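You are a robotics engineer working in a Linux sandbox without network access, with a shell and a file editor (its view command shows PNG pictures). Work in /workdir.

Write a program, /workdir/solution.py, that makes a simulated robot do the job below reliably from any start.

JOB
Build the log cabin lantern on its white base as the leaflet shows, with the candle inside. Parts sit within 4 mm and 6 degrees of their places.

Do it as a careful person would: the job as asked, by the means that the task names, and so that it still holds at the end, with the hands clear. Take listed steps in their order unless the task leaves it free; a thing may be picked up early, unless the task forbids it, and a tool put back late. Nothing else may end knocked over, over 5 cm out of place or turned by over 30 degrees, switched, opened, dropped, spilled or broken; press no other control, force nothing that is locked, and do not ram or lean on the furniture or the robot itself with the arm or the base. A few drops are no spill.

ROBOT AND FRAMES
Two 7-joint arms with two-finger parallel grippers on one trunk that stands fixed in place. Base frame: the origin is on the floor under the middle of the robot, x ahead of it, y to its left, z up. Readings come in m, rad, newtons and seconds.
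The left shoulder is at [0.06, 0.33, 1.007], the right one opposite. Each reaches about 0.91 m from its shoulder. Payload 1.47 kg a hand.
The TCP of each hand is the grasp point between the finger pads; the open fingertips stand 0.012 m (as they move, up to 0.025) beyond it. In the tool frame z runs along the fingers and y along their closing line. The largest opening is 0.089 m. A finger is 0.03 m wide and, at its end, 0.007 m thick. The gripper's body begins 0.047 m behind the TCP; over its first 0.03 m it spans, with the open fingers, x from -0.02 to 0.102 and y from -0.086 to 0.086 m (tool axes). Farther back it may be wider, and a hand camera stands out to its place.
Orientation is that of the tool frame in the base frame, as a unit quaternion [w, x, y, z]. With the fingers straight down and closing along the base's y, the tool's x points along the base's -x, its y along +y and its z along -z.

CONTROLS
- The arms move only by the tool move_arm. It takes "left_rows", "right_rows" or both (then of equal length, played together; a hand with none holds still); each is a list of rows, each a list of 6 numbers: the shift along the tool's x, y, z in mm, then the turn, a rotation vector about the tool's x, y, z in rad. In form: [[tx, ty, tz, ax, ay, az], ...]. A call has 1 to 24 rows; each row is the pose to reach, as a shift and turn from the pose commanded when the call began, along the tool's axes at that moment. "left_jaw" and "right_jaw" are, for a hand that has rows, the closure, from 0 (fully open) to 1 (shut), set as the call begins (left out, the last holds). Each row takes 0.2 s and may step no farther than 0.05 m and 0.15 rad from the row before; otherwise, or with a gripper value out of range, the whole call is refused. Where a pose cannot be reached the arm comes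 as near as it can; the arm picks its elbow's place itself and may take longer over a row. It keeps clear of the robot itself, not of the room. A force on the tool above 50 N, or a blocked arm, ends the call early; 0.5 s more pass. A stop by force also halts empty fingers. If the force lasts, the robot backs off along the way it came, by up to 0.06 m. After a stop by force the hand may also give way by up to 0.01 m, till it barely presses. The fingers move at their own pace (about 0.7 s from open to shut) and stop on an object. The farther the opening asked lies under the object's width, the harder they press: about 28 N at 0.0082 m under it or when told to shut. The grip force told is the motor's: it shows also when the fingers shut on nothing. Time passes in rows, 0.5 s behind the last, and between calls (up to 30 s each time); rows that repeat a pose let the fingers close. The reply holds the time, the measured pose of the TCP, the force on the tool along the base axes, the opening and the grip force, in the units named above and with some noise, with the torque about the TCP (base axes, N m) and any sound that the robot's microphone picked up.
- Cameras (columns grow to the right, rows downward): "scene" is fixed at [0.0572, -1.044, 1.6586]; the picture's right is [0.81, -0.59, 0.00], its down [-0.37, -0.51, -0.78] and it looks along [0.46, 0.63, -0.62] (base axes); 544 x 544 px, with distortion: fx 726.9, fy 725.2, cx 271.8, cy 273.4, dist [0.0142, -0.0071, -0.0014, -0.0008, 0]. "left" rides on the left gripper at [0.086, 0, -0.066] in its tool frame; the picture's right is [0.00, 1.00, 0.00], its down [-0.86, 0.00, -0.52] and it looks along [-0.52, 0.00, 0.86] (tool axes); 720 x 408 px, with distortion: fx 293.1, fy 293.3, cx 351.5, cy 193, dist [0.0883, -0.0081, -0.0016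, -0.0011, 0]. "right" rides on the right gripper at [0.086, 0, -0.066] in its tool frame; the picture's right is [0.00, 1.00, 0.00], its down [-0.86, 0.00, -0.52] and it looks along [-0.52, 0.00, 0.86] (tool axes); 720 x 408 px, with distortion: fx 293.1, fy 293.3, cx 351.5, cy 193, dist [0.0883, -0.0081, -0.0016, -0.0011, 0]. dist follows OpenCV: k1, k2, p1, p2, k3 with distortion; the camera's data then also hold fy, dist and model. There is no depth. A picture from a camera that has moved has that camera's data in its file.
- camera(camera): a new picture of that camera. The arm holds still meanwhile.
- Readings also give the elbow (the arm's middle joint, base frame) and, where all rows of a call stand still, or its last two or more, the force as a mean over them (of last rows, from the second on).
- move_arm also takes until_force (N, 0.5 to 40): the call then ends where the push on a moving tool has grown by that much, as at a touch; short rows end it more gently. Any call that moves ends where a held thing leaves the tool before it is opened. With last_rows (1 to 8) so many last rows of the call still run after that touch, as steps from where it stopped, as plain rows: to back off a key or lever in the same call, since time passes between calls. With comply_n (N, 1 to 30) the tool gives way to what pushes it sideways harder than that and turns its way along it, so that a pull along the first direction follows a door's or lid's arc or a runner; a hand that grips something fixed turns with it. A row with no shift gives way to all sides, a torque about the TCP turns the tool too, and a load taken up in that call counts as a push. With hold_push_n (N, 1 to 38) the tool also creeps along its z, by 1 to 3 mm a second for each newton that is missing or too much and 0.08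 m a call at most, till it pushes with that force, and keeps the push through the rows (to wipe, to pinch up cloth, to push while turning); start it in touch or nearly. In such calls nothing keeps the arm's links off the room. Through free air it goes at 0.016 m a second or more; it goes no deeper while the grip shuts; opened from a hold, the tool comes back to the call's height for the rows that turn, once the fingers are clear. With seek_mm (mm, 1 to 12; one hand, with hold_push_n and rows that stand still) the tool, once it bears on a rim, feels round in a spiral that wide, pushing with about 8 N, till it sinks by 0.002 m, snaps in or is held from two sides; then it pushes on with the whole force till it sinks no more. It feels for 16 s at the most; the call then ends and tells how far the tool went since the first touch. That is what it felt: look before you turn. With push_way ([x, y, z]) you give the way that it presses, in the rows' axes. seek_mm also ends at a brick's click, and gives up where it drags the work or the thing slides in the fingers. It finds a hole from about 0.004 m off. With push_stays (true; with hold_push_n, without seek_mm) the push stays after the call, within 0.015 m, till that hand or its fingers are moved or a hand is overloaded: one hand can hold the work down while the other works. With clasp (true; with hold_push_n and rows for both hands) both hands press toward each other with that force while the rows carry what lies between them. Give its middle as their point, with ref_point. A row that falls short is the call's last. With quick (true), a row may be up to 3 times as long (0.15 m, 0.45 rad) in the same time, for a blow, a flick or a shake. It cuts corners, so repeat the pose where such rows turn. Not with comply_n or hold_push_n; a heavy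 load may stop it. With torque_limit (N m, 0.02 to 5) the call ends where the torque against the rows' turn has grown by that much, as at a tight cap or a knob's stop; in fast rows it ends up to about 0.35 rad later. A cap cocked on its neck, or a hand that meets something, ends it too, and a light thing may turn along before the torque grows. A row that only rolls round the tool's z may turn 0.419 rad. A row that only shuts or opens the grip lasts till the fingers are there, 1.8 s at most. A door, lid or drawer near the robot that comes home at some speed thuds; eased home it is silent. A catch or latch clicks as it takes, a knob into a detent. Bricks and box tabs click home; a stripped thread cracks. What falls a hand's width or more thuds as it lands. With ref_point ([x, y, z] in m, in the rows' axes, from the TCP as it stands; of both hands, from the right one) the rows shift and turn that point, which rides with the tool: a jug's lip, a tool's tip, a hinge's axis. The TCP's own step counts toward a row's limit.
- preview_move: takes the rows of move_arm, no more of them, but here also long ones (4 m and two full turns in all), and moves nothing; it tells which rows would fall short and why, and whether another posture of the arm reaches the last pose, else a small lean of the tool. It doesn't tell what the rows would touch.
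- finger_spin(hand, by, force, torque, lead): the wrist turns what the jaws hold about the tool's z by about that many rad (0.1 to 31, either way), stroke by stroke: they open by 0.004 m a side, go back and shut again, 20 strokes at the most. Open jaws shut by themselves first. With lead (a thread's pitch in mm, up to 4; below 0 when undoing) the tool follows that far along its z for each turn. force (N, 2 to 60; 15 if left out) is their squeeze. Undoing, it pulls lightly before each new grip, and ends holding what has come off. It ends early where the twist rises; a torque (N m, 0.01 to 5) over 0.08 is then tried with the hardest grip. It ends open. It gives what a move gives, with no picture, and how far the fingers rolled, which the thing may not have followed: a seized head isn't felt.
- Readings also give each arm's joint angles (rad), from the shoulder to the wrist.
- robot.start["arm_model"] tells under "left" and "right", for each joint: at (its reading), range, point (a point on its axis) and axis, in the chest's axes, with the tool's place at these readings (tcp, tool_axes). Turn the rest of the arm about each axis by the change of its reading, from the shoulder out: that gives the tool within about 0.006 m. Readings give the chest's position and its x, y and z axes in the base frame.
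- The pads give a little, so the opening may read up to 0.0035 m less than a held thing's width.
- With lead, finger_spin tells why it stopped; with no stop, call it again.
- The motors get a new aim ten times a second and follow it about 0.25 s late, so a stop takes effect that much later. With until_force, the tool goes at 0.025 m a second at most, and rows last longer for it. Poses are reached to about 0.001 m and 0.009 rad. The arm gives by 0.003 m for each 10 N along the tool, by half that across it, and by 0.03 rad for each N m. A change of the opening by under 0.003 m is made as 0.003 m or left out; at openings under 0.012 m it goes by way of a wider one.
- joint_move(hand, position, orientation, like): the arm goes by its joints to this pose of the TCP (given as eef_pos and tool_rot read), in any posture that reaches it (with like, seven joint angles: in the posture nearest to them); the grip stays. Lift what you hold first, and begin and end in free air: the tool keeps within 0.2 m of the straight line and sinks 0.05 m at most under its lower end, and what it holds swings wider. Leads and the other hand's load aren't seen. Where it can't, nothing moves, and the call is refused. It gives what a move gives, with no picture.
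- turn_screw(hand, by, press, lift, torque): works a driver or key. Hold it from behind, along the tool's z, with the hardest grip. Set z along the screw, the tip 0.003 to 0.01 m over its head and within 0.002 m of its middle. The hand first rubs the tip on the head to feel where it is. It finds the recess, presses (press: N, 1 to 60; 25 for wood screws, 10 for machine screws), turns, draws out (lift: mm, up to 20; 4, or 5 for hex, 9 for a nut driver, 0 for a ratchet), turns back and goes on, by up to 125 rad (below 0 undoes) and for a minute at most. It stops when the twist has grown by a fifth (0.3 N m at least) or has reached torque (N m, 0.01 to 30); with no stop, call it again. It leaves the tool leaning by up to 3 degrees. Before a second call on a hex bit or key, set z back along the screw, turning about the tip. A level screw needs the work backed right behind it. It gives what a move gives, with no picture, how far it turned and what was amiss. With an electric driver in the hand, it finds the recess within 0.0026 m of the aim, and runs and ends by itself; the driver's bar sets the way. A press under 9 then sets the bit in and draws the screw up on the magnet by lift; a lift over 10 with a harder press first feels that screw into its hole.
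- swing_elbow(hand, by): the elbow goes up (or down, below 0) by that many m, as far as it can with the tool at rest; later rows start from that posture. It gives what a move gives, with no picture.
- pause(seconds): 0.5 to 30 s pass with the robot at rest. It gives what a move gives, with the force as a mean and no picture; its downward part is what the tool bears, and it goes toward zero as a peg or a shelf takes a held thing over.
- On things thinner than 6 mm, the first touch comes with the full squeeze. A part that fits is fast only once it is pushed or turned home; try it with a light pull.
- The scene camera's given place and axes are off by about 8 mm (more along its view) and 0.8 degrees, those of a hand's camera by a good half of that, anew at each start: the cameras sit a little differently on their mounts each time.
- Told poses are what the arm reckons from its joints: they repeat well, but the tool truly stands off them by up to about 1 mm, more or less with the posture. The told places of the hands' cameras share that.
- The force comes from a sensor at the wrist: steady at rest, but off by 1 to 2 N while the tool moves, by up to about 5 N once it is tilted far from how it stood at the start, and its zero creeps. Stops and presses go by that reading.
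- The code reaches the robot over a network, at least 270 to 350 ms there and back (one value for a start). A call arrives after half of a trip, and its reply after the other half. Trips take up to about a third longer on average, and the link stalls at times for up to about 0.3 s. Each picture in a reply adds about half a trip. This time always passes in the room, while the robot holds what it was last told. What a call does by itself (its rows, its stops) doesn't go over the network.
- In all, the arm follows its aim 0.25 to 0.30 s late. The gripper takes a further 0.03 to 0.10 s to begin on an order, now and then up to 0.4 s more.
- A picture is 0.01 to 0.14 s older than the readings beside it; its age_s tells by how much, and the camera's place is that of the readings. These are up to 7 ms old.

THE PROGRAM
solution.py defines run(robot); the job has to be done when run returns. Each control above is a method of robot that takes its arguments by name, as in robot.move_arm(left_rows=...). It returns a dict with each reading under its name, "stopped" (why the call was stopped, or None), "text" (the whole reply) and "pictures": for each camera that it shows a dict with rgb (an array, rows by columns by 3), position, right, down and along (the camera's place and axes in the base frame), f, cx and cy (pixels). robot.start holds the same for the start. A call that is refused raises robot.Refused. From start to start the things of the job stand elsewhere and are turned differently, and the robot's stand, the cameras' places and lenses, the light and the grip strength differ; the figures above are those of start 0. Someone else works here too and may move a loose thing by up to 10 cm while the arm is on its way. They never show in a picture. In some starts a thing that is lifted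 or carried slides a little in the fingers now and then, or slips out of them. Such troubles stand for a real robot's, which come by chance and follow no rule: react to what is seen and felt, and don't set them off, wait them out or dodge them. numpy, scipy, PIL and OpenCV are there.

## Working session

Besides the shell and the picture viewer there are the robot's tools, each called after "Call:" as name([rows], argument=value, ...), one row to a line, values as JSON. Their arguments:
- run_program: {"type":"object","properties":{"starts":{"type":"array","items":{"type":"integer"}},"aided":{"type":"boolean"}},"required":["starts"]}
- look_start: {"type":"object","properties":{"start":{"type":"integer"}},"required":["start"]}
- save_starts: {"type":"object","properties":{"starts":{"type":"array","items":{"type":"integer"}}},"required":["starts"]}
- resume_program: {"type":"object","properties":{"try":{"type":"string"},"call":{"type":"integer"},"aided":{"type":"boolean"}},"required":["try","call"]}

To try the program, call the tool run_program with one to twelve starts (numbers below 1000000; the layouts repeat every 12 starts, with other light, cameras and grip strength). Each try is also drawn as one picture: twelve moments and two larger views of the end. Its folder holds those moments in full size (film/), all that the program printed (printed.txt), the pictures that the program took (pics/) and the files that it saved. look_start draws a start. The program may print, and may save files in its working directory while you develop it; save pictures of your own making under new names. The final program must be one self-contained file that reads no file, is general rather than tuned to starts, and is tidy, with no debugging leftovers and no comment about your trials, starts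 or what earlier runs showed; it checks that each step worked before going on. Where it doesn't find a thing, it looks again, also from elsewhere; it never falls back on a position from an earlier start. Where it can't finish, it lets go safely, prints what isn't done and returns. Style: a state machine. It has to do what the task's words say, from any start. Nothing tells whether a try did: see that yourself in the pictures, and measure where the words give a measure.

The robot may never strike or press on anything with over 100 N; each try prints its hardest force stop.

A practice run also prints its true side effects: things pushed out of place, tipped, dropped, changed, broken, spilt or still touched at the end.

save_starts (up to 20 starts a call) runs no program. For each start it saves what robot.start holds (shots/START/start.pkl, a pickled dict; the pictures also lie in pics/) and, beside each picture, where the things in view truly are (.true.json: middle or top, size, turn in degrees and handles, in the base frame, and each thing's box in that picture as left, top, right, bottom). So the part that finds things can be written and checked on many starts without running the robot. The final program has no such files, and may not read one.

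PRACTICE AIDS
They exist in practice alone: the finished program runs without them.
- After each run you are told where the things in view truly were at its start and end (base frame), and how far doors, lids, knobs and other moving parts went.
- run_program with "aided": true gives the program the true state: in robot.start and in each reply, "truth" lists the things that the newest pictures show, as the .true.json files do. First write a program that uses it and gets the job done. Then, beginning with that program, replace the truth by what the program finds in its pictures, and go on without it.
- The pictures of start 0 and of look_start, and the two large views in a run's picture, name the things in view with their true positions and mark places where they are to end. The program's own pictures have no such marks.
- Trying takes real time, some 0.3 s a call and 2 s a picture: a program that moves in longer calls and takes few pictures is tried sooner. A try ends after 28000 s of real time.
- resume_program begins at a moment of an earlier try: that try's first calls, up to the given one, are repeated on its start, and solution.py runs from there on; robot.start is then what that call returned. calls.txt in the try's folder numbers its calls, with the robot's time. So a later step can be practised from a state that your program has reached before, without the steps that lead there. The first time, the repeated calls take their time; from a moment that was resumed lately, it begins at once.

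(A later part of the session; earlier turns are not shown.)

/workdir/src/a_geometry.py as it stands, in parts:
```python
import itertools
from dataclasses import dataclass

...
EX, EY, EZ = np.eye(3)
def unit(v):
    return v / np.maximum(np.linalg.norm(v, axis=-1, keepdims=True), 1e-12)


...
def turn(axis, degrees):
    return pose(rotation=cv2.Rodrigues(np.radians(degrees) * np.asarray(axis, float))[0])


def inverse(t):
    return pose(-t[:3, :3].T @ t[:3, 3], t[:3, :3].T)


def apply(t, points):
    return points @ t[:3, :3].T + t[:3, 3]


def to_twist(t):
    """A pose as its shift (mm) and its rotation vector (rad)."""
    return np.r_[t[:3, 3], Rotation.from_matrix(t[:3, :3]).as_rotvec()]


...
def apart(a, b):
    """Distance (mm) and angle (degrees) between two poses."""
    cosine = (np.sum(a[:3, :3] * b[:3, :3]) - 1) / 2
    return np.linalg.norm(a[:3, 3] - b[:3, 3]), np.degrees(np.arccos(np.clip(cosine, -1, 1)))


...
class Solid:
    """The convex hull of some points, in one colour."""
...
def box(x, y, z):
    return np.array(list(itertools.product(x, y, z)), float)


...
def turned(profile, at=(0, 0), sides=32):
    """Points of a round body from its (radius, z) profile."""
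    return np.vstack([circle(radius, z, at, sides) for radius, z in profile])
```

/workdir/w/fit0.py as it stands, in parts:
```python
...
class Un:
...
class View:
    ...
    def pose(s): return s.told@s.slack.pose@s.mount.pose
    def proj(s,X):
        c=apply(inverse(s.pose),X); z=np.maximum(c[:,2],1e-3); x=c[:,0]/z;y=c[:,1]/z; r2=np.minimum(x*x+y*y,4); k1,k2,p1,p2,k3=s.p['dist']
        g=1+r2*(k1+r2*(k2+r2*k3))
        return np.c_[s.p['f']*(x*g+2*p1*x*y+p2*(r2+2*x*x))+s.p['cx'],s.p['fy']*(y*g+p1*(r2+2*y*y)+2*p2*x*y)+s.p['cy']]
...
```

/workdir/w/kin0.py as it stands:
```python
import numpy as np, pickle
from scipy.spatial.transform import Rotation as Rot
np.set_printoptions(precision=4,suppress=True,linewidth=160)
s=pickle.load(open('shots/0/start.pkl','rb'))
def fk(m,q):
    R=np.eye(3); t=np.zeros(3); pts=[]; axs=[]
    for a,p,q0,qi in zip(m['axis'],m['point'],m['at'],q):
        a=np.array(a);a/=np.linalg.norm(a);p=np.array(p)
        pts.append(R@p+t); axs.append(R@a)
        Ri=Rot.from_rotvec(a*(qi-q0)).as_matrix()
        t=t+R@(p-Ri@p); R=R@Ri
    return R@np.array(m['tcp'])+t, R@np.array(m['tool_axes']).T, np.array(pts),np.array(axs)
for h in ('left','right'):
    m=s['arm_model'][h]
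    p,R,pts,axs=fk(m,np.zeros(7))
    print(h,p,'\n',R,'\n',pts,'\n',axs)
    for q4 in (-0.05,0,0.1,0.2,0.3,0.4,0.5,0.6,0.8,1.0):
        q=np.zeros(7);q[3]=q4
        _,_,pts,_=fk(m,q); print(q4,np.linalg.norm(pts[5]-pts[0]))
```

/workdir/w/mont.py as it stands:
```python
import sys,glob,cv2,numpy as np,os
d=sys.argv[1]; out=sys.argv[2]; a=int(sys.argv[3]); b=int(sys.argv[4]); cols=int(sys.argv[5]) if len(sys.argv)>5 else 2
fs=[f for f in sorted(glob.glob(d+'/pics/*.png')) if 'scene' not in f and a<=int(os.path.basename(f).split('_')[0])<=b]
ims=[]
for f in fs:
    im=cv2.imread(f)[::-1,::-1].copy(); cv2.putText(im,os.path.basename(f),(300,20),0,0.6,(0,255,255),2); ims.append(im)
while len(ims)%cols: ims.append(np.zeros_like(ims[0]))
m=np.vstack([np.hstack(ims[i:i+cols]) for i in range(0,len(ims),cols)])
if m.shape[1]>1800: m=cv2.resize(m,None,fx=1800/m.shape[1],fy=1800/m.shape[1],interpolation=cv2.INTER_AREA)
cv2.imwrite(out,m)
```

View /workdir/w/a.png

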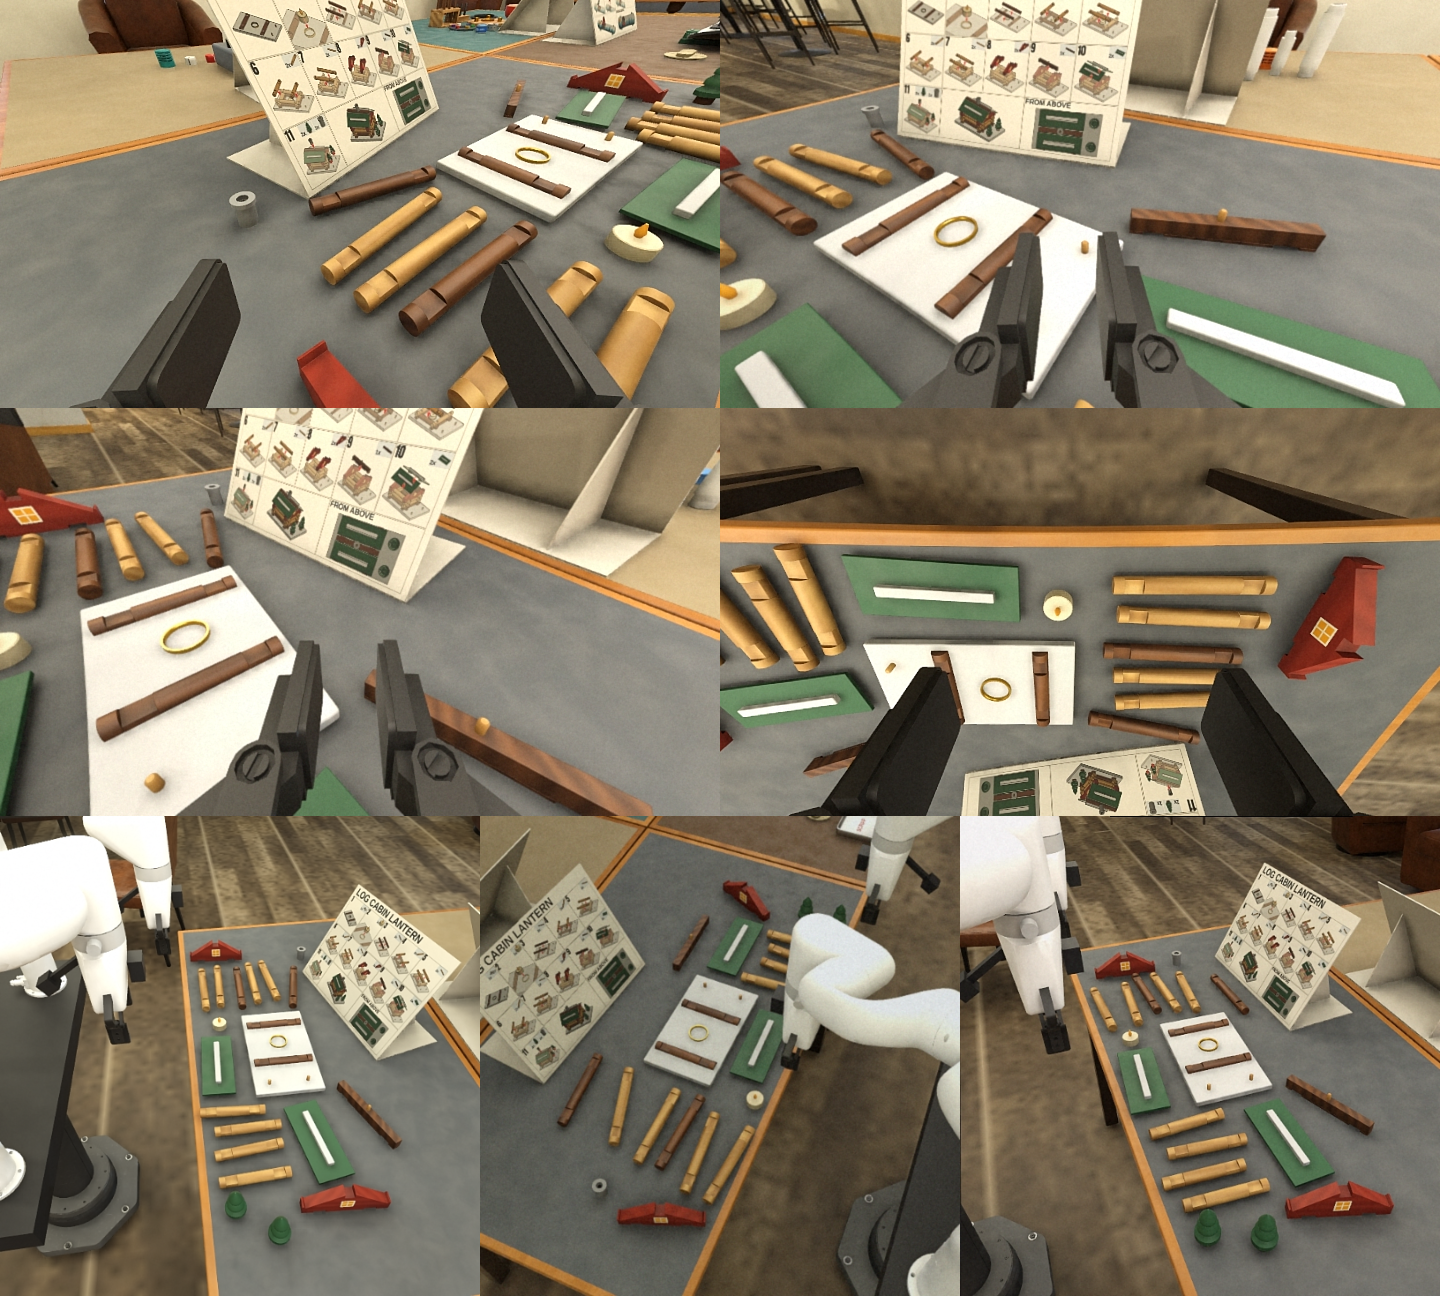

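```bash
cd /workdir; cat > w/t5.py <<'E'
exec(open('/workdir/w/fit0.py').read())
from scipy.optimize import least_squares
m0,sl,D1,bp=pickle.load(open('w/cal7d.pkl','rb'))
M={h:Un(m0[h],(4,4,4,.5,.5,.5)) for h in m0}; M['scene']=Un(np.eye(4),(1,)*6)
V=[View('runs/007_start7/pics/'+n,M[n[4:]]) for n in('047_left','050_right','052_right','000_scene')]
s=544/480
obs=[[(306,198),(440,106),(202,0),(403,0)],[(177,134),(398,168),(181,0),(416,0)],[(224,109),(408,194),(239,0),(477,0)],[(302*s,151*s),(379*s,244*s),(358*s,69*s),(460*s,149*s)]]
def res(x):
    T=pose((x[0],x[1],740))@turn(EZ,x[2])@turn(EY,x[3]); w,h=x[4:6]
    C=apply(T,np.array([(0,w/2,0),(0,-w/2,0),(0,w/2,h),(0,-w/2,h)]))
    r=[]
    for k,(v,o) in enumerate(zip(V,obs)):
        o=np.array(o,float)
        if k==3:
            p=v.proj(C)-o; r+=list((p-p[:2].mean(0)).ravel())
        else:
            r+=list((v.proj(C[:2])-o[:2]).ravel())
            for j in(0,1):
                L=v.proj(C[j]+np.linspace(0,1,3000)[:,None]*(C[j+2]-C[j])); r.append(np.linalg.norm(L-o[2+j],axis=1).min())
    return r
o=least_squares(res,[950,100,30,25,350,300],diff_step=1e-3); print(o.x,np.round(o.fun,1))
E
python3 w/t5.py; python3 - <<'E'
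import json
for n in ('002_start0/pics/006_left','007_start7/pics/000_scene'): print(open('/workdir/runs/'+n+'.json').read())
E
```

```text
[918.83  74.35  13.37  28.75 422.86 291.73] [ 0.   3.7 -4.4  4.8  1.1  0.7 -0.1  1.9 -4.3 -0.4  2.1  4.3  0.4  0.  -3.   0.4  2.4  4.5  1.   1.7 -1.  -1.7 -2.1 -1.4 -1.6 -1.2]
{"position": [0.7596, 0.2188, 1.0815], "right": [0.0004, 1.0, -0.0037], "down": [0.3783, 0.0032, 0.9257], "along": [0.9257, -0.0018, -0.3782], "f": 293.1, "cx": 351.5, "cy": 193.0, "fy": 293.3, "dist": [0.0883, -0.0081, -0.0016, -0.0011, 0], "model": "radial", "age_s": 0.038}
{"position": [0.5135, -0.8156, 1.5509], "right": [0.9899, -0.1415, 0.0], "down": [-0.1024, -0.7163, -0.6903], "along": [0.0977, 0.6833, -0.7236], "f": 481.8, "cx": 271.8, "cy": 273.4, "fy": 480.7, "dist": [0.0142, -0.0071, -0.0014, -0.0008, 0], "model": "radial", "age_s": 0.087}
```

```bash
cd /workdir; cat > w/t6.py <<'E'
exec(open('w/kin0.py').read().split("for h in")[0])
import re,sys
for run in sys.argv[1:]:
  last={}
  for l in open('runs/%s/printed.txt'%run):
    m=re.match(r'(left|right) go (\[.*?\]).* q (\[.*?\])',l)
    if not m: continue
    h=m[1]; q=np.array(eval(m[3])); p,R,pts,axs=fk(s['arm_model'][h],q)
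    S=pts[0];W=pts[5];E=pts[3]; u=(W-S)/np.linalg.norm(W-S); up=np.array([0,0,1.])-u*u[2]; up/=np.linalg.norm(up); e=E-S
    sw=np.degrees(np.arctan2(e@np.cross(up,u),e@up))
    if h in last and np.abs(q-last[h]).max()<0.15: continue
    last[h]=q
    print(h[0],np.round(p*1000+[0,0,1007]).astype(int),'tilt %3d'%np.degrees(np.arccos(min(1,-R[2,2]))),'sw %4d'%sw,'d %3d'%(1000*np.linalg.norm(W-S)),np.round(q,2))
E
python3 w/t6.py 003_start7 007_start7
```

```text
r [ 360 -420 1050] tilt   0 sw  -68 d 390 [ 1.05 -1.06 -0.8   2.26 -0.68  1.72 -2.69]
l [600 100 880] tilt   0 sw    0 d 524 [ 0.39  0.47  0.01  1.66 -0.    1.01 -2.74]
l [580  60 811] tilt   0 sw    1 d 511 [ 0.45  0.57  0.04  1.73 -0.03  0.85 -2.65]
l [550 160 790] tilt   0 sw    0 d 442 [ 0.34  0.41 -0.    2.05  0.    0.68 -2.81]
l [580 299 789] tilt   0 sw    1 d 445 [ 0.01  0.42  0.05  2.04 -0.03  0.68 -3.06]
l [600 360 869] tilt   9 sw   -2 d 444 [ 0.12  0.27 -0.14  2.04 -0.13  0.71 -2.28]
l [599 320 840] tilt   9 sw   -4 d 464 [ 0.26  0.38 -0.21  1.95 -0.14  0.8  -1.57]
l [680 401 901] tilt  10 sw    1 d 521 [-0.15  0.45  0.05  1.68 -0.04  0.83 -3.05]
l [770 420 830] tilt  19 sw   16 d 563 [-0.44  0.82  0.41  1.44 -0.39  0.61 -3.06]
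l [659 201 899] tilt   9 sw   15 d 514 [-0.25  0.49  0.56  1.71 -0.4   0.87 -2.66]
l [678  69 822] tilt  18 sw   90 d 548 [-0.55  1.54  1.6   1.53 -1.56  1.27 -3.06]
l [701 -21 811] tilt  25 sw   83 d 573 [-0.26  1.49  1.49  1.37 -1.8   1.2  -2.31]
l [721 -30 860] tilt  15 sw   86 d 626 [-0.    1.44  1.57  0.92 -1.6   1.43 -2.56]
l [550  99 900] tilt   0 sw   86 d 507 [-0.61  1.36  1.76  1.75 -1.32  1.71 -1.97]
l [ 420  350 1001] tilt   0 sw   99 d 404 [-1.41  1.48  2.22  2.2  -1.07  2.01 -2.2 ]
r [ 580 -300  899] tilt   0 sw  -46 d 478 [ 2.07 -0.78 -1.74  1.89 -0.82  1.23 -2.53]
r [561 -90 809] tilt   0 sw  -50 d 497 [ 2.64 -0.96 -1.94  1.8  -1.    1.14 -2.44]
r [ 700 -159  809] tilt  14 sw  -53 d 541 [ 2.59 -1.09 -2.    1.57 -1.18  0.96 -2.63]
r [ 690 -101  799] tilt  24 sw  -52 d 520 [ 2.6  -1.1  -2.04  1.68 -1.35  0.71 -2.59]
r [ 700 -300  900] tilt  14 sw  -48 d 529 [ 2.3  -0.89 -1.92  1.64 -1.03  1.05 -2.52]
r [ 840 -300  830] tilt  39 sw  -52 d 584 [ 2.52 -1.23 -2.14  1.3  -1.42  0.52 -2.59]
r [ 699 -400  880] tilt  14 sw  -40 d 538 [ 2.31 -0.83 -2.08  1.59 -1.02  1.08 -1.95]
r [ 551 -499  880] tilt   0 sw  -46 d 472 [ 1.68 -0.8  -1.76  1.92 -0.86  1.2  -2.9 ]
r [ 451 -499  840] tilt  30 sw  -45 d 292 [ 0.92 -0.79 -1.62  2.62 -1.45  0.39 -2.67]
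l [ 450  280 1000] tilt   0 sw    1 d 397 [ 0.2  -0.28 -0.07  2.23 -0.02  1.18 -1.4 ]
l [450 280 999] tilt   0 sw   -1 d 396 [ 0.02 -0.28  0.1   2.23  0.03  1.18  0.1 ]
r [ 451 -280  999] tilt   0 sw  -18 d 399 [ 0.96 -0.38 -0.73  2.22 -0.27  1.22 -1.18]
r [ 450 -280 1000] tilt   0 sw  -10 d 398 [ 0.69 -0.32 -0.5   2.23 -0.16  1.2   0.27]
l [450 201 950] tilt 109 sw  -30 d 393 [ 0.42  0.76 -0.8   2.25  1.62  2.46 -2.82]
l [449  99 900] tilt 121 sw  -24 d 409 [ 0.46  0.93 -0.5   2.18  1.89  2.48 -2.91]
r [450 -61 930] tilt   0 sw    1 d 434 [ 0.97  0.06 -0.37  2.08  0.03  1.01 -0.99]
r [450 -60 930] tilt   0 sw    1 d 432 [ 0.97  0.06 -0.37  2.09  0.03  1.    0.58]
l [450 250 949] tilt 120 sw  -33 d 424 [ 0.25  0.92 -0.73  2.12  1.6   2.69 -2.89]
r [450 -60 930] tilt   0 sw    1 d 433 [ 0.97  0.06 -0.37  2.09  0.03  1.    2.15]
r [ 550 -100  950] tilt  59 sw    0 d 363 [ 0.9  -0.02 -0.38  2.36 -1.94  0.48  2.26]
l [ 450  300 1000] tilt  60 sw  -52 d 253 [ 1.67  1.03 -2.27  2.75  1.7   1.75 -2.  ]
l [ 450  300 1000] tilt  29 sw  -93 d 300 [ 1.8   1.53 -2.22  2.59  1.38  1.51 -0.84]
r [ 449 -300 1000] tilt  30 sw  -39 d 282 [ 0.88 -0.85 -0.7   2.66 -0.91  0.83  0.75]
l [597 256 913] tilt  77 sw  -83 d 311 [ 1.76  1.49 -1.43  2.55  3.06  0.92 -1.59]
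l [620 401 899] tilt  84 sw  -67 d 379 [ 0.69  1.25 -1.32  2.3   2.66  2.14 -2.12]
r [ 620 -251  901] tilt  85 sw -100 d 410 [ 1.65 -1.84 -1.77  2.18 -3.06  0.21  1.16]
r [ 758 -290  904] tilt  81 sw  -56 d 645 [ 2.59 -1.54 -2.17  0.6  -2.58 -0.96  1.3 ]
```

```bash
cd /workdir; python3 w/kin0.py | grep -v "^[0-9-]" ; python3 - <<'E'
import pickle,numpy as np
for k in range(12):
    s=pickle.load(open('shots/%d/start.pkl'%k,'rb'))
    print(k,s['left_eef_pos'],s['left_joint angles'],s['right_eef_pos'],s['right_joint angles'],s['chest position'],s['chest axes'][0])
E
python3 -c "
import pickle;print({k:round(v,2) for k,v in pickle.load(open('/workdir/w/cal7d.pkl','rb'))[2].items()})"
```

```text
left [-0.0411  0.3299  0.8822] 
 [[-1.     -0.0001 -0.0002]
 [ 0.0001 -1.     -0.    ]
 [-0.0002 -0.      1.    ]] 
 [[ 0.06    0.33    0.    ]
 [ 0.06    0.33    0.    ]
 [ 0.06    0.33    0.293 ]
 [ 0.1125  0.33    0.293 ]
 [ 0.035   0.33    0.6354]
 [ 0.035   0.33    0.6354]
 [-0.0411  0.33    0.7324]] 
 [[ 0.      0.     -1.    ]
 [ 0.0001  1.      0.    ]
 [-0.     -0.     -1.    ]
 [ 0.0001  1.     -0.    ]
 [ 0.0001  0.     -1.    ]
 [ 0.0001  1.      0.0001]
 [ 0.0002  0.     -1.    ]]
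right [-0.0411 -0.33    0.8824] 
 [[-1.     -0.0001 -0.    ]
 [ 0.0001 -1.     -0.0001]
 [-0.     -0.0001  1.    ]] 
 [[ 0.06   -0.33    0.    ]
 [ 0.06   -0.33    0.    ]
 [ 0.06   -0.33    0.293 ]
 [ 0.1125 -0.33    0.293 ]
 [ 0.0349 -0.33    0.6355]
 [ 0.0349 -0.33    0.6355]
 [-0.0411 -0.33    0.7326]] 
 [[ 0.      0.      1.    ]
 [ 0.0001  1.      0.    ]
 [-0.      0.      1.    ]
 [-0.      1.      0.0001]
 [ 0.     -0.      1.    ]
 [ 0.0001  1.      0.0001]
 [-0.     -0.0001  1.    ]]
0 [0.4461, 0.123, 1.0313] [0.714, -0.141, -0.208, 2.007, -0.03, 1.272, -2.625] [0.4134, -0.2098, 1.0779] [1.386, -0.571, -0.787, 2.059, -0.393, 1.511, -2.431] [-0.0002, 0.0, 1.0071] [1.0, -0.0004, 0.0]
1 [0.441, 0.1393, 1.0012] [0.698, -0.171, -0.22, 2.122, -0.04, 1.187, -2.646] [0.4322, -0.2473, 1.0399] [1.58, -0.778, -0.977, 2.119, -0.623, 1.538, -2.349] [-0.0, -0.0001, 1.0069] [1.0, -0.0004, 0.0]
2 [0.4885, 0.074, 0.9869] [0.166, 0.093, 0.387, 1.88, -0.038, 1.176, -2.574] [0.415, -0.2829, 1.0896] [1.412, -0.764, -0.841, 2.044, -0.545, 1.655, -2.459] [-0.0002, -0.0, 1.007] [1.0, -0.0004, 0.0]
3 [0.4908, 0.0936, 0.9886] [0.236, 0.059, 0.274, 1.913, -0.019, 1.171, -2.625] [0.3961, -0.2395, 1.0674] [1.328, -0.689, -0.756, 2.154, -0.45, 1.532, -2.423] [0.0001, -0.0, 1.0069] [1.0, -0.0004, 0.0]
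4 [0.4574, 0.0724, 0.9886] [0.497, 0.0, 0.079, 1.979, 0.0, 1.162, -2.566] [0.4223, -0.2929, 1.0364] [1.112, -0.604, -0.785, 2.204, -0.417, 1.405, -2.646] [0.0, -0.0001, 1.007] [1.0, -0.0004, 0.0]
5 [0.4547, 0.0867, 0.9999] [0.48, -0.04, 0.072, 1.991, 0.003, 1.19, -2.594] [0.41, -0.2153, 1.0501] [1.375, -0.607, -0.805, 2.154, -0.428, 1.449, -2.417] [0.0001, 0.0001, 1.007] [1.0, -0.0004, 0.0]
6 [0.4507, 0.1062, 1.0105] [0.48, -0.091, 0.038, 2.016, 0.003, 1.216, -2.625] [0.4004, -0.2305, 1.0533] [1.335, -0.663, -0.773, 2.18, -0.447, 1.482, -2.419] [-0.0001, -0.0001, 1.007] [1.0, -0.0004, 0.0]
7 [0.4552, 0.0831, 1.0177] [0.501, -0.04, 0.056, 1.941, 0.002, 1.241, -2.587] [0.3844, -0.2577, 1.0752] [1.293, -0.756, -0.721, 2.168, -0.471, 1.585, -2.424] [-0.0001, -0.0001, 1.007] [1.0, -0.0004, 0.0]
8 [0.451, 0.1046, 1.0364] [0.478, -0.094, 0.042, 1.946, 0.003, 1.29, -2.621] [0.3922, -0.2464, 1.0487] [1.304, -0.721, -0.761, 2.222, -0.475, 1.496, -2.419] [0.0, -0.0, 1.0071] [1.0, -0.0004, 0.0]
9 [0.4477, 0.117, 1.0421] [0.473, -0.126, 0.026, 1.962, 0.003, 1.306, -2.642] [0.418, -0.2708, 1.0609] [1.489, -0.817, -0.895, 2.114, -0.607, 1.607, -2.384] [0.0, 0.0, 1.0068] [1.0, -0.0004, 0.0]
10 [0.4477, 0.1164, 1.0387] [0.719, -0.127, -0.201, 1.97, -0.026, 1.295, -2.618] [0.4918, -0.2952, 1.0106] [1.299, -0.346, -1.079, 2.063, -0.319, 1.264, -2.796] [0.0002, 0.0001, 1.007] [1.0, -0.0004, 0.0]
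11 [0.3779, 0.1029, 1.0726] [0.764, -0.302, -0.122, 2.044, -0.037, 1.398, -2.487] [0.5376, -0.3445, 0.9831] [-1.747, -0.473, 1.51, 1.951, 0.499, 1.26, 2.731] [0.0001, 0.0, 1.007] [1.0, 0.0, 0.0]
{'r': 11.36, 'flat': 11.0, 'neck': 5.21, 'notch': 24.33, 'Ll': 189.72, 'Ls': 149.73, 'nl': 70.02, 'ns': 50.03, 'bl': 290.19, 'bw': 169.18, 'bh': 16.02, 'bx': 25.03, 'br': 3, 'ring_o': 23.12, 'ring_i': 20.63, 'ring_h': 4.75, 'pegx': 140.19, 'pegy': 48.07, 'pegr': 4.01, 'pegh': 13.77, 'sill_h': 10.27, 'sill_l': 149.98, 'sill_n': 50.13, 'sill_x': 70.1, 'sill_w': 24.2, 'sill_neck': 5.13, 'gl': 85.94, 'gt': 11.1, 'gn': 50.04, 'gnw': 24.51, 'gnd': 5.4, 'gex': 79.97, 'gez': 20.51, 'gpx': 9.58, 'gpz': 66.29, 'gsz': 54.63, 'gkx': 83.3, 'gkz': 26.45, 'gkz2': 24.85, 'gwin': 13.12, 'gwz': 30.41, 'rl': 97.68, 'rw': 9.0, 'rh': 25.28, 'rn': 70.1, 'rnw': 25.01, 'rnd': 3.2, 'rpx': -0.02, 'rpr': 4.02, 'rph': 39.75, 'ol': 99.82, 'ow': 40.05, 'oz0': 7.14, 'oz1': 12.72, 'oz2': 23.05, 'sl': 69.74, 'sw': 6.93, 'sy': 0.12, 'cl0': 46.08, 'cl1': 57.21, 'cl2': 56.89, 'cw': 21.82, 'cr': 19.07, 'ch': 17.87, 'fr': 4.53, 'fz': 23.88, 'fh': 36.0, 'mr': 12.08, 'mR': 14.57, 'mz': 30.04, 'mh': 36.12, 'mi': 6.97, 'tr': 12.95, 'tz0': 16.05, 'tR': 20.95, 'tz1': 24.99, 't1r': 13.92, 't1z': 31.96, 't2r': 17.01, 't2z': 36.21, 't3r': 10.92, 't3z': 53.08, 't4r': 12.96, 't4z': 56.09, 'th': 81.75, 't2y': 44.79, 't4y': 62.98}
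```

```bash
cd /workdir; cat > src/d_chain.py <<'E'


# --------------------------------------------------------------------------------------
# The robot's body: the hand's solids and the postures of an arm
# --------------------------------------------------------------------------------------

WIDEST = 88.8
CAMERA = pose((86, 0, -66)) @ turn(EY, -31.08) @ turn(EZ, 90)


def fingertip(opening):
    """How far the fingertips stand beyond the TCP; the fingers swing on links."""
    return np.sqrt(64.7 ** 2 - (opening / 2 - 5.5) ** 2) - 39.7


@lru_cache(maxsize=None)
def hand_solids(opening):
    """The hand in the tool frame; the fingers' six solids come first."""
    tip, y = fingertip(opening), opening / 2
    link = [(y + 2, tip - 38), (y + 17, tip - 43), (y + 36, tip - 57),
            (y + 52 - opening / 10, tip - 62 - opening / 5), (50, -90), (min(y + 2, 20), -52)]
    finger = [box((-15, 15), (y, y + 7), (tip - 40, tip)),
              box((-9, 9), (y + 7, y + 12.5), (tip - 42, tip - 9)),
              np.array([(x, y, z) for x in (-14, 14) for y, z in link])]
    body = np.vstack([box((-x, x), (-y, y), [z]) for x, y, z in
                      ((22, 42, -47), (28, 53, -60), (35, 53, -120), (39, 44, -160))])
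    camera = apply(CAMERA, box((-15, 15), (-15, 15), (-31, 0)))
    bracket = np.vstack([box((28, 40), (-8, 8), (-135, -112)), box((80, 90), (-8, 8), (-95, -84))])
    return [Solid(points, BLACK) for points in
            [part * [1, side, 1] for part in finger for side in (-1, 1)]
            + [body, camera, bracket, box((-57, -28), (-18, 18), (-127, -78)),
               turned([(53, -160), (48, -297)], sides=10)]]


def about_axis(axis, angles):
    return Rotation.from_rotvec(np.outer(angles, axis)).as_matrix()


class Chain:
    """An arm whose joints, at zero readings, alternate between the chest's z and y axes."""

    def __init__(self, model, chest, side):
        self.range, self.side = np.array(model["range"]), side
        self.points, self.axes, carry = [], [], chest
        for point, axis, reading in zip(1000 * np.array(model["point"]), model["axis"], model["at"]):
            self.points.append(apply(carry, point))
            self.axes.append(carry[:3, :3] @ unit(np.array(axis)))
            carry = carry @ pose(point) @ turn(axis, -np.degrees(reading)) @ pose(-point)
        self.tool = carry @ pose(1000 * np.array(model["tcp"]), np.array(model["tool_axes"]).T)
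        self.signs = np.sign(np.sum(self.axes, axis=1))
        self.shoulder = self.points[1]
        self.upper, self.fore = self.points[3] - self.shoulder, self.points[5] - self.points[3]
        self.wrist = apply(inverse(self.tool), self.points[5])
        self.length = np.linalg.norm(self.upper) + np.linalg.norm(self.fore)

    def place(self, joints):
        """The tool's pose, the elbow and the wrist at these joint angles."""
        carry, points = np.eye(4), []
        for point, axis, angle in zip(self.points, self.axes, joints):
            points.append(apply(carry, point))
            carry = carry @ pose(point) @ turn(axis, np.degrees(angle)) @ pose(-point)
        return carry @ self.tool, points[3], points[5]

    def spare(self, tools):
        """About how much farther the arm could stretch than these tool poses need."""
        way = tools[..., :3, 3] + self.wrist[2] * tools[..., :3, 2] - self.shoulder
        along = np.sum(way * tools[..., :3, 2], -1)
        across = np.sqrt(np.maximum(np.sum(way * way, -1) - along ** 2, 0))
        return self.length - np.hypot(along, across - np.hypot(*self.wrist[:2]))

    def postures(self, tool):
        """Joint angles that reach the pose, with each one's elbow swing and spare length."""
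        last = np.tile(np.radians(np.arange(-168, 168.1, 1.5)), 2)
        branch = np.repeat([-1, 1], len(last) // 2)
        hand = tool[:3, :3] @ self.tool[:3, :3].T @ about_axis(EZ, -last)
        way = tool[:3, 3] + hand @ (self.points[5] - self.tool[:3, 3]) - self.shoulder
        span, line = np.linalg.norm(way, axis=1), unit(way)
        a, b = np.linalg.norm(self.upper), np.linalg.norm(self.fore)
        bend = np.arccos(np.clip((span ** 2 - a * a - b * b) / (2 * a * b), -1, 1))
        elbow = bend + np.arctan2(*self.upper[::2]) - np.arctan2(*self.fore[::2])
        slant = np.arctan2(*self.upper[::2]) + np.arctan2(b * np.sin(bend), a + b * np.cos(bend))
        hinge = hand[:, :, 1]
        share = np.sum(hinge * line, 1)
        across = hinge - share[:, None] * line
        cosine = -share / np.tan(elbow - slant) / np.maximum(np.linalg.norm(across, axis=1), 1e-9)
        sine = branch * np.sqrt(np.maximum(1 - cosine ** 2, 0))
        inward = cosine[:, None] * unit(across) + sine[:, None] * np.cross(line, unit(across))
        upper = np.stack([inward, np.cross(line, inward), line], 2) @ about_axis(EY, -slant)
        wrist = (upper @ about_axis(EY, elbow)).transpose(0, 2, 1) @ hand
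        joints = self.signs * np.c_[
            np.arctan2(upper[:, 1, 2], upper[:, 0, 2]), np.arccos(np.clip(upper[:, 2, 2], -1, 1)),
            np.arctan2(upper[:, 2, 1], -upper[:, 2, 0]), elbow, np.arctan2(-wrist[:, 0, 1], wrist[:, 1, 1]),
            np.arctan2(-wrist[:, 2, 0], wrist[:, 2, 2]), last]
        outward = self.side * unit(np.cross(EZ, line))
        swing = np.degrees(np.arctan2(-np.sum(inward * outward, 1), -inward[:, 2] / np.hypot(*line.T[:2])))
        real = (np.abs(cosine) <= 1) & (span < self.length - 3)
        real &= np.all((joints > self.range[:, 0] + 0.1) & (joints < self.range[:, 1] - 0.1), axis=1)
        return joints[real], swing[real], (self.length - span)[real]

    def posture(self, tool):
        """The easiest posture for the pose and its strain; (None, inf) where there is none."""
        joints, swing, spare = self.postures(tool)
        if not len(joints):
            return None, np.inf
        margin = np.minimum(joints - self.range[:, 0], self.range[:, 1] - joints)
        strain = ((swing - 30) / 50) ** 2 + stretch(spare) + (np.maximum(0.6 - margin, 0) ** 2).sum(1) * 8
        strain += 15 * np.maximum(0.5 - joints[:, 5], 0) ** 2 + 4 * np.maximum(0.4 - joints[:, 1], 0) ** 2
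        strain += np.maximum(np.abs(joints[:, 4]) - 1.8, 0) ** 2
        return joints[strain.argmin()], strain.min()


def stretch(spare):
    """The strain of an arm that has so little length to spare."""
    return (np.maximum(30 - spare, 0) / 14) ** 2
E
sed -i 's/^from dataclasses import dataclass/from dataclasses import dataclass\nfrom functools import cached_property, lru_cache/' src/a_geometry.py
cat > w/t7.py <<'E'
import pickle,time
exec(open('src/a_geometry.py').read()); BLACK=9; exec(open('src/d_chain.py').read())
np.set_printoptions(precision=2,suppress=True,linewidth=170)
s=pickle.load(open('shots/11/start.pkl','rb'))
chest=pose(1000*np.array(s['chest position']),np.array(s['chest axes']).T)
C={h:Chain(s['arm_model'][h],chest,sg) for h,sg in(('left',1),('right',-1))}
def Tt(yaw,tilt=0,roll=0): return turn(EZ,yaw)@turn(EY,-tilt)@turn(EX,roll)@turn(EZ,180)@turn(EY,180)
if __name__=='__main__':
  print(CAMERA)
  for h,T in [('left',pose((450,280,1000))@Tt(0,30)),('right',pose((450,-280,1000))@Tt(0,30)),('left',pose((785,-20,785))@Tt(-90,25,-20)),('left',pose((785,-20,785))@Tt(-90,25,20)),('right',pose((900,-300,785))@Tt(0,45)),('right',pose((785,-110,855),np.array([[-.76,-.42,.49],[.545,0,.84],[.35,.9,-.23]]).T)),('right',pose((550,-100,775))@Tt(90)),('right',pose((720,60,800))@Tt(0,25))]:
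    U,_,V=np.linalg.svd(T[:3,:3]); T[:3,:3]=U@V
    t=time.time(); q,c=C[h].posture(T); t=time.time()-t
    print(h,C[h].spare(T).round(1),q,round(c,2),None if q is None else np.round(apart(C[h].place(q)[0],T),2),None if q is None else C[h].place(q)[1],round(t*1000,1),np.linalg.det(T).round(2))
E
python3 w/t7.py
```

```text
[[  0.    -0.86  -0.52  86.  ]
 [  1.     0.     0.     0.  ]
 [  0.    -0.52   0.86 -66.  ]
 [  0.     0.     0.     1.  ]]
left 383.1 [-2.21  0.82  2.45  2.64 -0.91  0.83  0.81] 0.08 [0.15 0.  ] [ -24.92  500.35 1235.8 ] 0.9 1.0
right 383.0 [-2.21  0.82  2.45  2.64 -0.91  0.83  0.81] 0.08 [0.08 0.  ] [ -24.77 -500.19 1236.05] 0.6 1.0
left -124.4 None inf None None 0.5 1.0
left 26.3 [ 0.16  1.21  0.47  0.97 -0.25  0.54 -1.07] 0.1 [0.06 0.  ] [ 343.04  259.36 1066.55] 0.5 1.0
right 28.3 [-0.31  1.38  0.72  0.87 -1.34  0.4   0.71] 0.97 [0.24 0.  ] [ 351.67 -387.95 1023.17] 0.6 1.0
right -16.7 None inf None None 0.5 1.0
right 183.4 [-0.33  0.73  0.86  1.9  -0.73  0.86 -0.65] 0.0 [0.2 0. ] [ 282.04 -363.92 1202.5 ] 0.6 1.0
right 41.2 [ 0.26  1.12  0.61  1.05 -1.03  0.88  1.07] 0.0 [0.22 0.  ] [ 325.38 -228.7  1096.42] 0.5 1.0
```

```bash
cd /workdir; cat src/a_geometry.py > solution.py; echo "BLACK=9" >> solution.py; cat src/d_chain.py >> solution.py; cat >> solution.py <<'E'
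import time
np.set_printoptions(precision=3,suppress=True,linewidth=170)
def camera_at(eye,target,yaw):
    along=unit(np.subtract(target,eye)); ahead=turn(EZ,yaw)[:3,0]
    right=unit(np.cross(along,ahead)); return pose(eye,np.c_[right,np.cross(along,right),along])@inverse(CAMERA)
def tool(r,h): return pose(1000*np.array(r[h+'_eef_pos']),Rotation.from_quat(np.roll(r[h+'_tool_rot'],-1)).as_matrix())
def run(robot):
    s=robot.start
    chest=pose(1000*np.array(s['chest position']),np.array(s['chest axes']).T)
    for h,g in(('left',1),('right',-1)):
        C=Chain(s['arm_model'][h],chest,g); r=s; o=0 if g>0 else -70
        views=[camera_at((620,g*130+o,1020),(730,g*70+o,740),-g*20),camera_at((700,g*420+o,1020),(710,g*290+o,740),-g*75),camera_at((590,g*400+o,1070),(670,g*380+o,740),0)]
        for T in views+[pose((450,g*450,980))@turn(EX,180)]:
            q,c=C.posture(T); t0=r['t']; q0=np.array(r[h+'_joint angles'])
            try: r=robot.joint_move(hand=h,position=(T[:3,3]/1000).tolist(),orientation=np.roll(Rotation.from_matrix(T[:3,:3]).as_quat(),1).tolist(),like=q.tolist())
            except robot.Refused as e: print('REFUSED',e); continue
            print(h,'dq',np.abs(q-q0).max().round(2),'dt',round(r['t']-t0,1),'err',np.round(apart(T,tool(r,h)),2),'qerr',np.abs(q-r[h+'_joint angles']).max().round(3),r['stopped'])
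            r=robot.camera(camera=h)
            if T is views[0] and g>0 and abs(s['left_eef_pos'][0]-0.4552)<2e-4:
                for d in ([0.3,0,0,0,0,0],[0,0.3,0,0,0,0],[0,0,0.3,0,0,0],[-1,0,0,0,0,0],[0,-1,0,0,0,0],[0,0,0,0.005,0,0],[0,0,0,0,0,0.005],[0,0,0,0,0,-0.005],[0,0,0,0,0.005,0],[0,0,0,0,0,0],[0,20,0,0,0,0],[0,-20,0,0,0,0],[0,0,20,0,0,0],[0,0,0,0,0,0]):
                    A=tool(r,h); t0=r['t']; r=robot.move_arm(**{h+'_rows':[d]}); e=to_twist(inverse(A)@tool(r,h)); print('  ',d,e,round(r['t']-t0,2))
E
```

```text
(no output)
```

Call:
run_program(starts=[7])

```text
start 7: the program crashed; ended at 6 s after 2 calls; force stops 0; side effects: none; picture: runs/008_start7/film.png
truly, at the start (base frame, m): cabin base middle [0.721, -0.065, 0.755], turned -91.0 degrees; battery candle middle [0.575, 0.059, 0.758], turned -71.0 degrees; long dark log middle [0.654, 0.218, 0.751], turned -92.0 degrees; long dark log middle [0.819, 0.198, 0.751], turned -104.0 degrees; short log middle [0.572, -0.244, 0.751], turned -4.0 degrees; short log middle [0.6, -0.295, 0.751], turned 0.0 degrees; long pale log middle [0.545, 0.224, 0.751], turned -90.0 degrees; long pale log middle [0.698, 0.235, 0.751], turned -90.0 degrees; short log middle [0.594, -0.35, 0.751], turned 5.0 degrees; short log middle [0.596, -0.416, 0.751], turned 2.0 degrees; long pale log middle [0.593, 0.234, 0.751], turned -93.0 degrees; long pale log middle [0.75, 0.241, 0.751], turned -85.0 degrees; gable middle [0.601, 0.397, 0.773], turned -5.0 degrees; gable middle [0.759, -0.495, 0.773], turned -5.0 degrees; ridge beam middle [0.877, -0.295, 0.76], turned -69.0 degrees; roof board middle [0.553, -0.09, 0.751], turned -94.0 degrees
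truly, at the end (base frame, m): cabin base middle [0.721, -0.065, 0.755], turned -91.0 degrees; battery candle middle [0.575, 0.059, 0.758], turned -71.0 degrees; long dark log middle [0.654, 0.218, 0.751], turned -92.0 degrees; long dark log middle [0.819, 0.198, 0.751], turned -104.0 degrees; short log middle [0.572, -0.244, 0.751], turned -4.0 degrees; short log middle [0.6, -0.295, 0.751], turned 0.0 degrees; long pale log middle [0.545, 0.224, 0.751], turned -90.0 degrees; long pale log middle [0.698, 0.235, 0.751], turned -90.0 degrees; short log middle [0.594, -0.35, 0.751], turned 5.0 degrees; short log middle [0.596, -0.416, 0.751], turned 2.0 degrees; long pale log middle [0.593, 0.234, 0.751], turned -93.0 degrees; long pale log middle [0.75, 0.241, 0.751], turned -85.0 degrees; gable middle [0.601, 0.397, 0.773], turned -5.0 degrees; gable middle [0.759, -0.495, 0.773], turned -5.0 degrees; ridge beam middle [0.877, -0.295, 0.76], turned -69.0 degrees; roof board middle [0.553, -0.09, 0.751], turned -94.0 degrees
left dq 4.24 dt 5.6 err [0.75 0.3 ] qerr 0.018 None
Traceback (most recent call last):
  File "solution.py", line 310, in run
    A=tool(r,h); t0=r['t']; r=robot.move_arm(**{h+'_rows':[d]}); e=to_twist(inverse(A)@tool(r,h)); print('  ',d,e,round(r['t']-t0,2))
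  File "solution.py", line 295, in tool
    def tool(r,h): return pose(1000*np.array(r[h+'_eef_pos']),Rotation.from_quat(np.roll(r[h+'_tool_rot'],-1)).as_matrix())
                                             ~^^^^^^^^^^^^^^
KeyError: 'left_eef_pos'
```

```bash
cd /workdir; d=$(ls -d runs/*|tail -1); cat $d/printed.txt; python3 w/mont.py $d w/a.png 0 100 2
```

```text
left dq 4.24 dt 5.6 err [0.75 0.3 ] qerr 0.018 None
Traceback (most recent call last):
  File "solution.py", line 310, in run
    A=tool(r,h); t0=r['t']; r=robot.move_arm(**{h+'_rows':[d]}); e=to_twist(inverse(A)@tool(r,h)); print('  ',d,e,round(r['t']-t0,2))
  File "solution.py", line 295, in tool
    def tool(r,h): return pose(1000*np.array(r[h+'_eef_pos']),Rotation.from_quat(np.roll(r[h+'_tool_rot'],-1)).as_matrix())
                                             ~^^^^^^^^^^^^^^
KeyError: 'left_eef_pos'
```

```bash
cd /workdir; sed -i "s/            r=robot.camera(camera=h)/            c=robot.camera(camera=h); print(q,[k for k in c])/" solution.py
```

```text
(no output)
```

Call:
run_program(starts=[7])

```text
start 7: the program ran to its end; ended at 52 s after 30 calls; force stops 0; side effects: none; picture: runs/009_start7/film.png
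truly, at the start (base frame, m): cabin base middle [0.721, -0.065, 0.755], turned -91.0 degrees; battery candle middle [0.575, 0.059, 0.758], turned -71.0 degrees; long dark log middle [0.654, 0.218, 0.751], turned -92.0 degrees; long dark log middle [0.819, 0.198, 0.751], turned -104.0 degrees; short log middle [0.572, -0.244, 0.751], turned -4.0 degrees; short log middle [0.6, -0.295, 0.751], turned 0.0 degrees; long pale log middle [0.545, 0.224, 0.751], turned -90.0 degrees; long pale log middle [0.698, 0.235, 0.751], turned -90.0 degrees; short log middle [0.594, -0.35, 0.751], turned 5.0 degrees; short log middle [0.596, -0.416, 0.751], turned 2.0 degrees; long pale log middle [0.593, 0.234, 0.751], turned -93.0 degrees; long pale log middle [0.75, 0.241, 0.751], turned -85.0 degrees; gable middle [0.601, 0.397, 0.773], turned -5.0 degrees; gable middle [0.759, -0.495, 0.773], turned -5.0 degrees; ridge beam middle [0.877, -0.295, 0.76], turned -69.0 degrees; roof board middle [0.553, -0.09, 0.751], turned -94.0 degrees
truly, at the end (base frame, m): cabin base middle [0.721, -0.065, 0.755], turned -91.0 degrees; battery candle middle [0.575, 0.059, 0.758], turned -71.0 degrees; long dark log middle [0.654, 0.218, 0.751], turned -92.0 degrees; long dark log middle [0.819, 0.198, 0.751], turned -104.0 degrees; short log middle [0.572, -0.244, 0.751], turned -4.0 degrees; short log middle [0.6, -0.295, 0.751], turned 0.0 degrees; long pale log middle [0.545, 0.224, 0.751], turned -90.0 degrees; long pale log middle [0.698, 0.235, 0.751], turned -90.0 degrees; short log middle [0.594, -0.35, 0.751], turned 5.0 degrees; short log middle [0.596, -0.416, 0.751], turned 2.0 degrees; long pale log middle [0.593, 0.234, 0.751], turned -93.0 degrees; long pale log middle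 [0.75, 0.241, 0.751], turned -85.0 degrees; gable middle [0.601, 0.397, 0.773], turned -5.0 degrees; gable middle [0.759, -0.495, 0.773], turned -5.0 degrees; ridge beam middle [0.877, -0.295, 0.76], turned -69.0 degrees; roof board middle [0.553, -0.09, 0.751], turned -94.0 degrees
left dq 4.24 dt 5.6 err [0.78 0.29] qerr 0.029 None
[-0.981  0.847  1.354  2.176 -2.274  0.476  1.649] ['stopped', 'text', 'taken', 'pictures']
   [0.3, 0, 0, 0, 0, 0] [ 0.955  0.301 -0.698  0.002 -0.     0.001] 1.6
   [0, 0.3, 0, 0, 0, 0] [-0.112 -0.194 -0.006  0.     0.     0.   ] 1.1
   [0, 0, 0.3, 0, 0, 0] [ 0.137 -0.028  0.018  0.     0.     0.   ] 1.1
   [-1, 0, 0, 0, 0, 0] [-0.866  0.263  0.89   0.     0.     0.   ] 1.0
   [0, -1, 0, 0, 0, 0] [-0.149 -0.936 -0.318 -0.003  0.     0.001] 1.1
   [0, 0, 0, 0.005, 0, 0] [-0.066  0.35  -0.055  0.008  0.001 -0.005] 1.0
   [0, 0, 0, 0, 0, 0.005] [ 0.083 -0.255  0.089  0.003 -0.    -0.001] 1.1
   [0, 0, 0, 0, 0, -0.005] [0. 0. 0. 0. 0. 0.] 1.1
   [0, 0, 0, 0, 0.005, 0] [ 0.     0.     0.    -0.003  0.     0.001] 1.1
   [0, 0, 0, 0, 0, 0] [0. 0. 0. 0. 0. 0.] 1.0
   [0, 20, 0, 0, 0, 0] [-0.002 19.805  0.674  0.002 -0.002 -0.001] 1.1
   [0, -20, 0, 0, 0, 0] [  0.09  -19.223  -0.813  -0.002   0.002   0.001] 1.1
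   [0, 0, 20, 0, 0, 0] [-0.009 -0.413 20.398  0.002 -0.     0.001] 1.0
   [0, 0, 0, 0, 0, 0] [-0.196 -0.086 -0.29   0.     0.     0.   ] 1.1
left dq 3.4 dt 4.9 err [0.57 0.14] qerr 0.005 None
[-0.871  0.916  0.712  1.297  0.437  1.261 -1.78 ] ['stopped', 'text', 'taken', 'pictures']
left dq 2.7 dt 4.6 err [0.72 0.43] qerr 0.034 None
[-1.817  1.137  1.76   2.416 -1.702  0.743  0.916] ['stopped', 'text', 'taken', 'pictures']
left dq 1.23 dt 2.9 err [0.67 0.16] qerr 0.045 None
[-2.22   0.491  2.08   2.207 -0.453  1.225  0.079] ['stopped', 'text', 'taken', 'pictures']
right dq 3.84 dt 39.4 err [0.45 0.33] qerr 0.023 None
[-1.215  1.     1.426  2.238 -2.252  0.456  1.414] ['stopped', 'text', 'taken', 'pictures']
right dq 3.17 dt 5.4 err [0.12 0.18] qerr 0.007 None
[-0.854  1.044  0.648  1.012  0.395  1.455 -1.78 ] ['stopped', 'text', 'taken', 'pictures']
right dq 2.46 dt 4.3 err [0.51 0.21] qerr 0.035 None
[-1.945  0.916  1.652  2.357 -1.47   0.449  0.681] ['stopped', 'text', 'taken', 'pictures']
right dq 0.99 dt 2.6 err [0.97 0.47] qerr 0.013 None
[-2.22   0.488  2.081  2.207 -0.45   1.224  0.079] ['stopped', 'text', 'taken', 'pictures']
```

```bash
cd /workdir; d=$(ls -d runs/*|tail -1); cat $d/printed.txt | head -22; python3 w/mont.py $d w/a.png 0 100 2
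```

```text
left dq 4.24 dt 5.6 err [0.78 0.29] qerr 0.029 None
[-0.981  0.847  1.354  2.176 -2.274  0.476  1.649] ['stopped', 'text', 'taken', 'pictures']
   [0.3, 0, 0, 0, 0, 0] [ 0.955  0.301 -0.698  0.002 -0.     0.001] 1.6
   [0, 0.3, 0, 0, 0, 0] [-0.112 -0.194 -0.006  0.     0.     0.   ] 1.1
   [0, 0, 0.3, 0, 0, 0] [ 0.137 -0.028  0.018  0.     0.     0.   ] 1.1
   [-1, 0, 0, 0, 0, 0] [-0.866  0.263  0.89   0.     0.     0.   ] 1.0
   [0, -1, 0, 0, 0, 0] [-0.149 -0.936 -0.318 -0.003  0.     0.001] 1.1
   [0, 0, 0, 0.005, 0, 0] [-0.066  0.35  -0.055  0.008  0.001 -0.005] 1.0
   [0, 0, 0, 0, 0, 0.005] [ 0.083 -0.255  0.089  0.003 -0.    -0.001] 1.1
   [0, 0, 0, 0, 0, -0.005] [0. 0. 0. 0. 0. 0.] 1.1
   [0, 0, 0, 0, 0.005, 0] [ 0.     0.     0.    -0.003  0.     0.001] 1.1
   [0, 0, 0, 0, 0, 0] [0. 0. 0. 0. 0. 0.] 1.0
   [0, 20, 0, 0, 0, 0] [-0.002 19.805  0.674  0.002 -0.002 -0.001] 1.1
   [0, -20, 0, 0, 0, 0] [  0.09  -19.223  -0.813  -0.002   0.002   0.001] 1.1
   [0, 0, 20, 0, 0, 0] [-0.009 -0.413 20.398  0.002 -0.     0.001] 1.0
   [0, 0, 0, 0, 0, 0] [-0.196 -0.086 -0.29   0.     0.     0.   ] 1.1
left dq 3.4 dt 4.9 err [0.57 0.14] qerr 0.005 None
[-0.871  0.916  0.712  1.297  0.437  1.261 -1.78 ] ['stopped', 'text', 'taken', 'pictures']
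left dq 2.7 dt 4.6 err [0.72 0.43] qerr 0.034 None
[-1.817  1.137  1.76   2.416 -1.702  0.743  0.916] ['stopped', 'text', 'taken', 'pictures']
left dq 1.23 dt 2.9 err [0.67 0.16] qerr 0.045 None
[-2.22   0.491  2.08   2.207 -0.453  1.225  0.079] ['stopped', 'text', 'taken', 'pictures']
```

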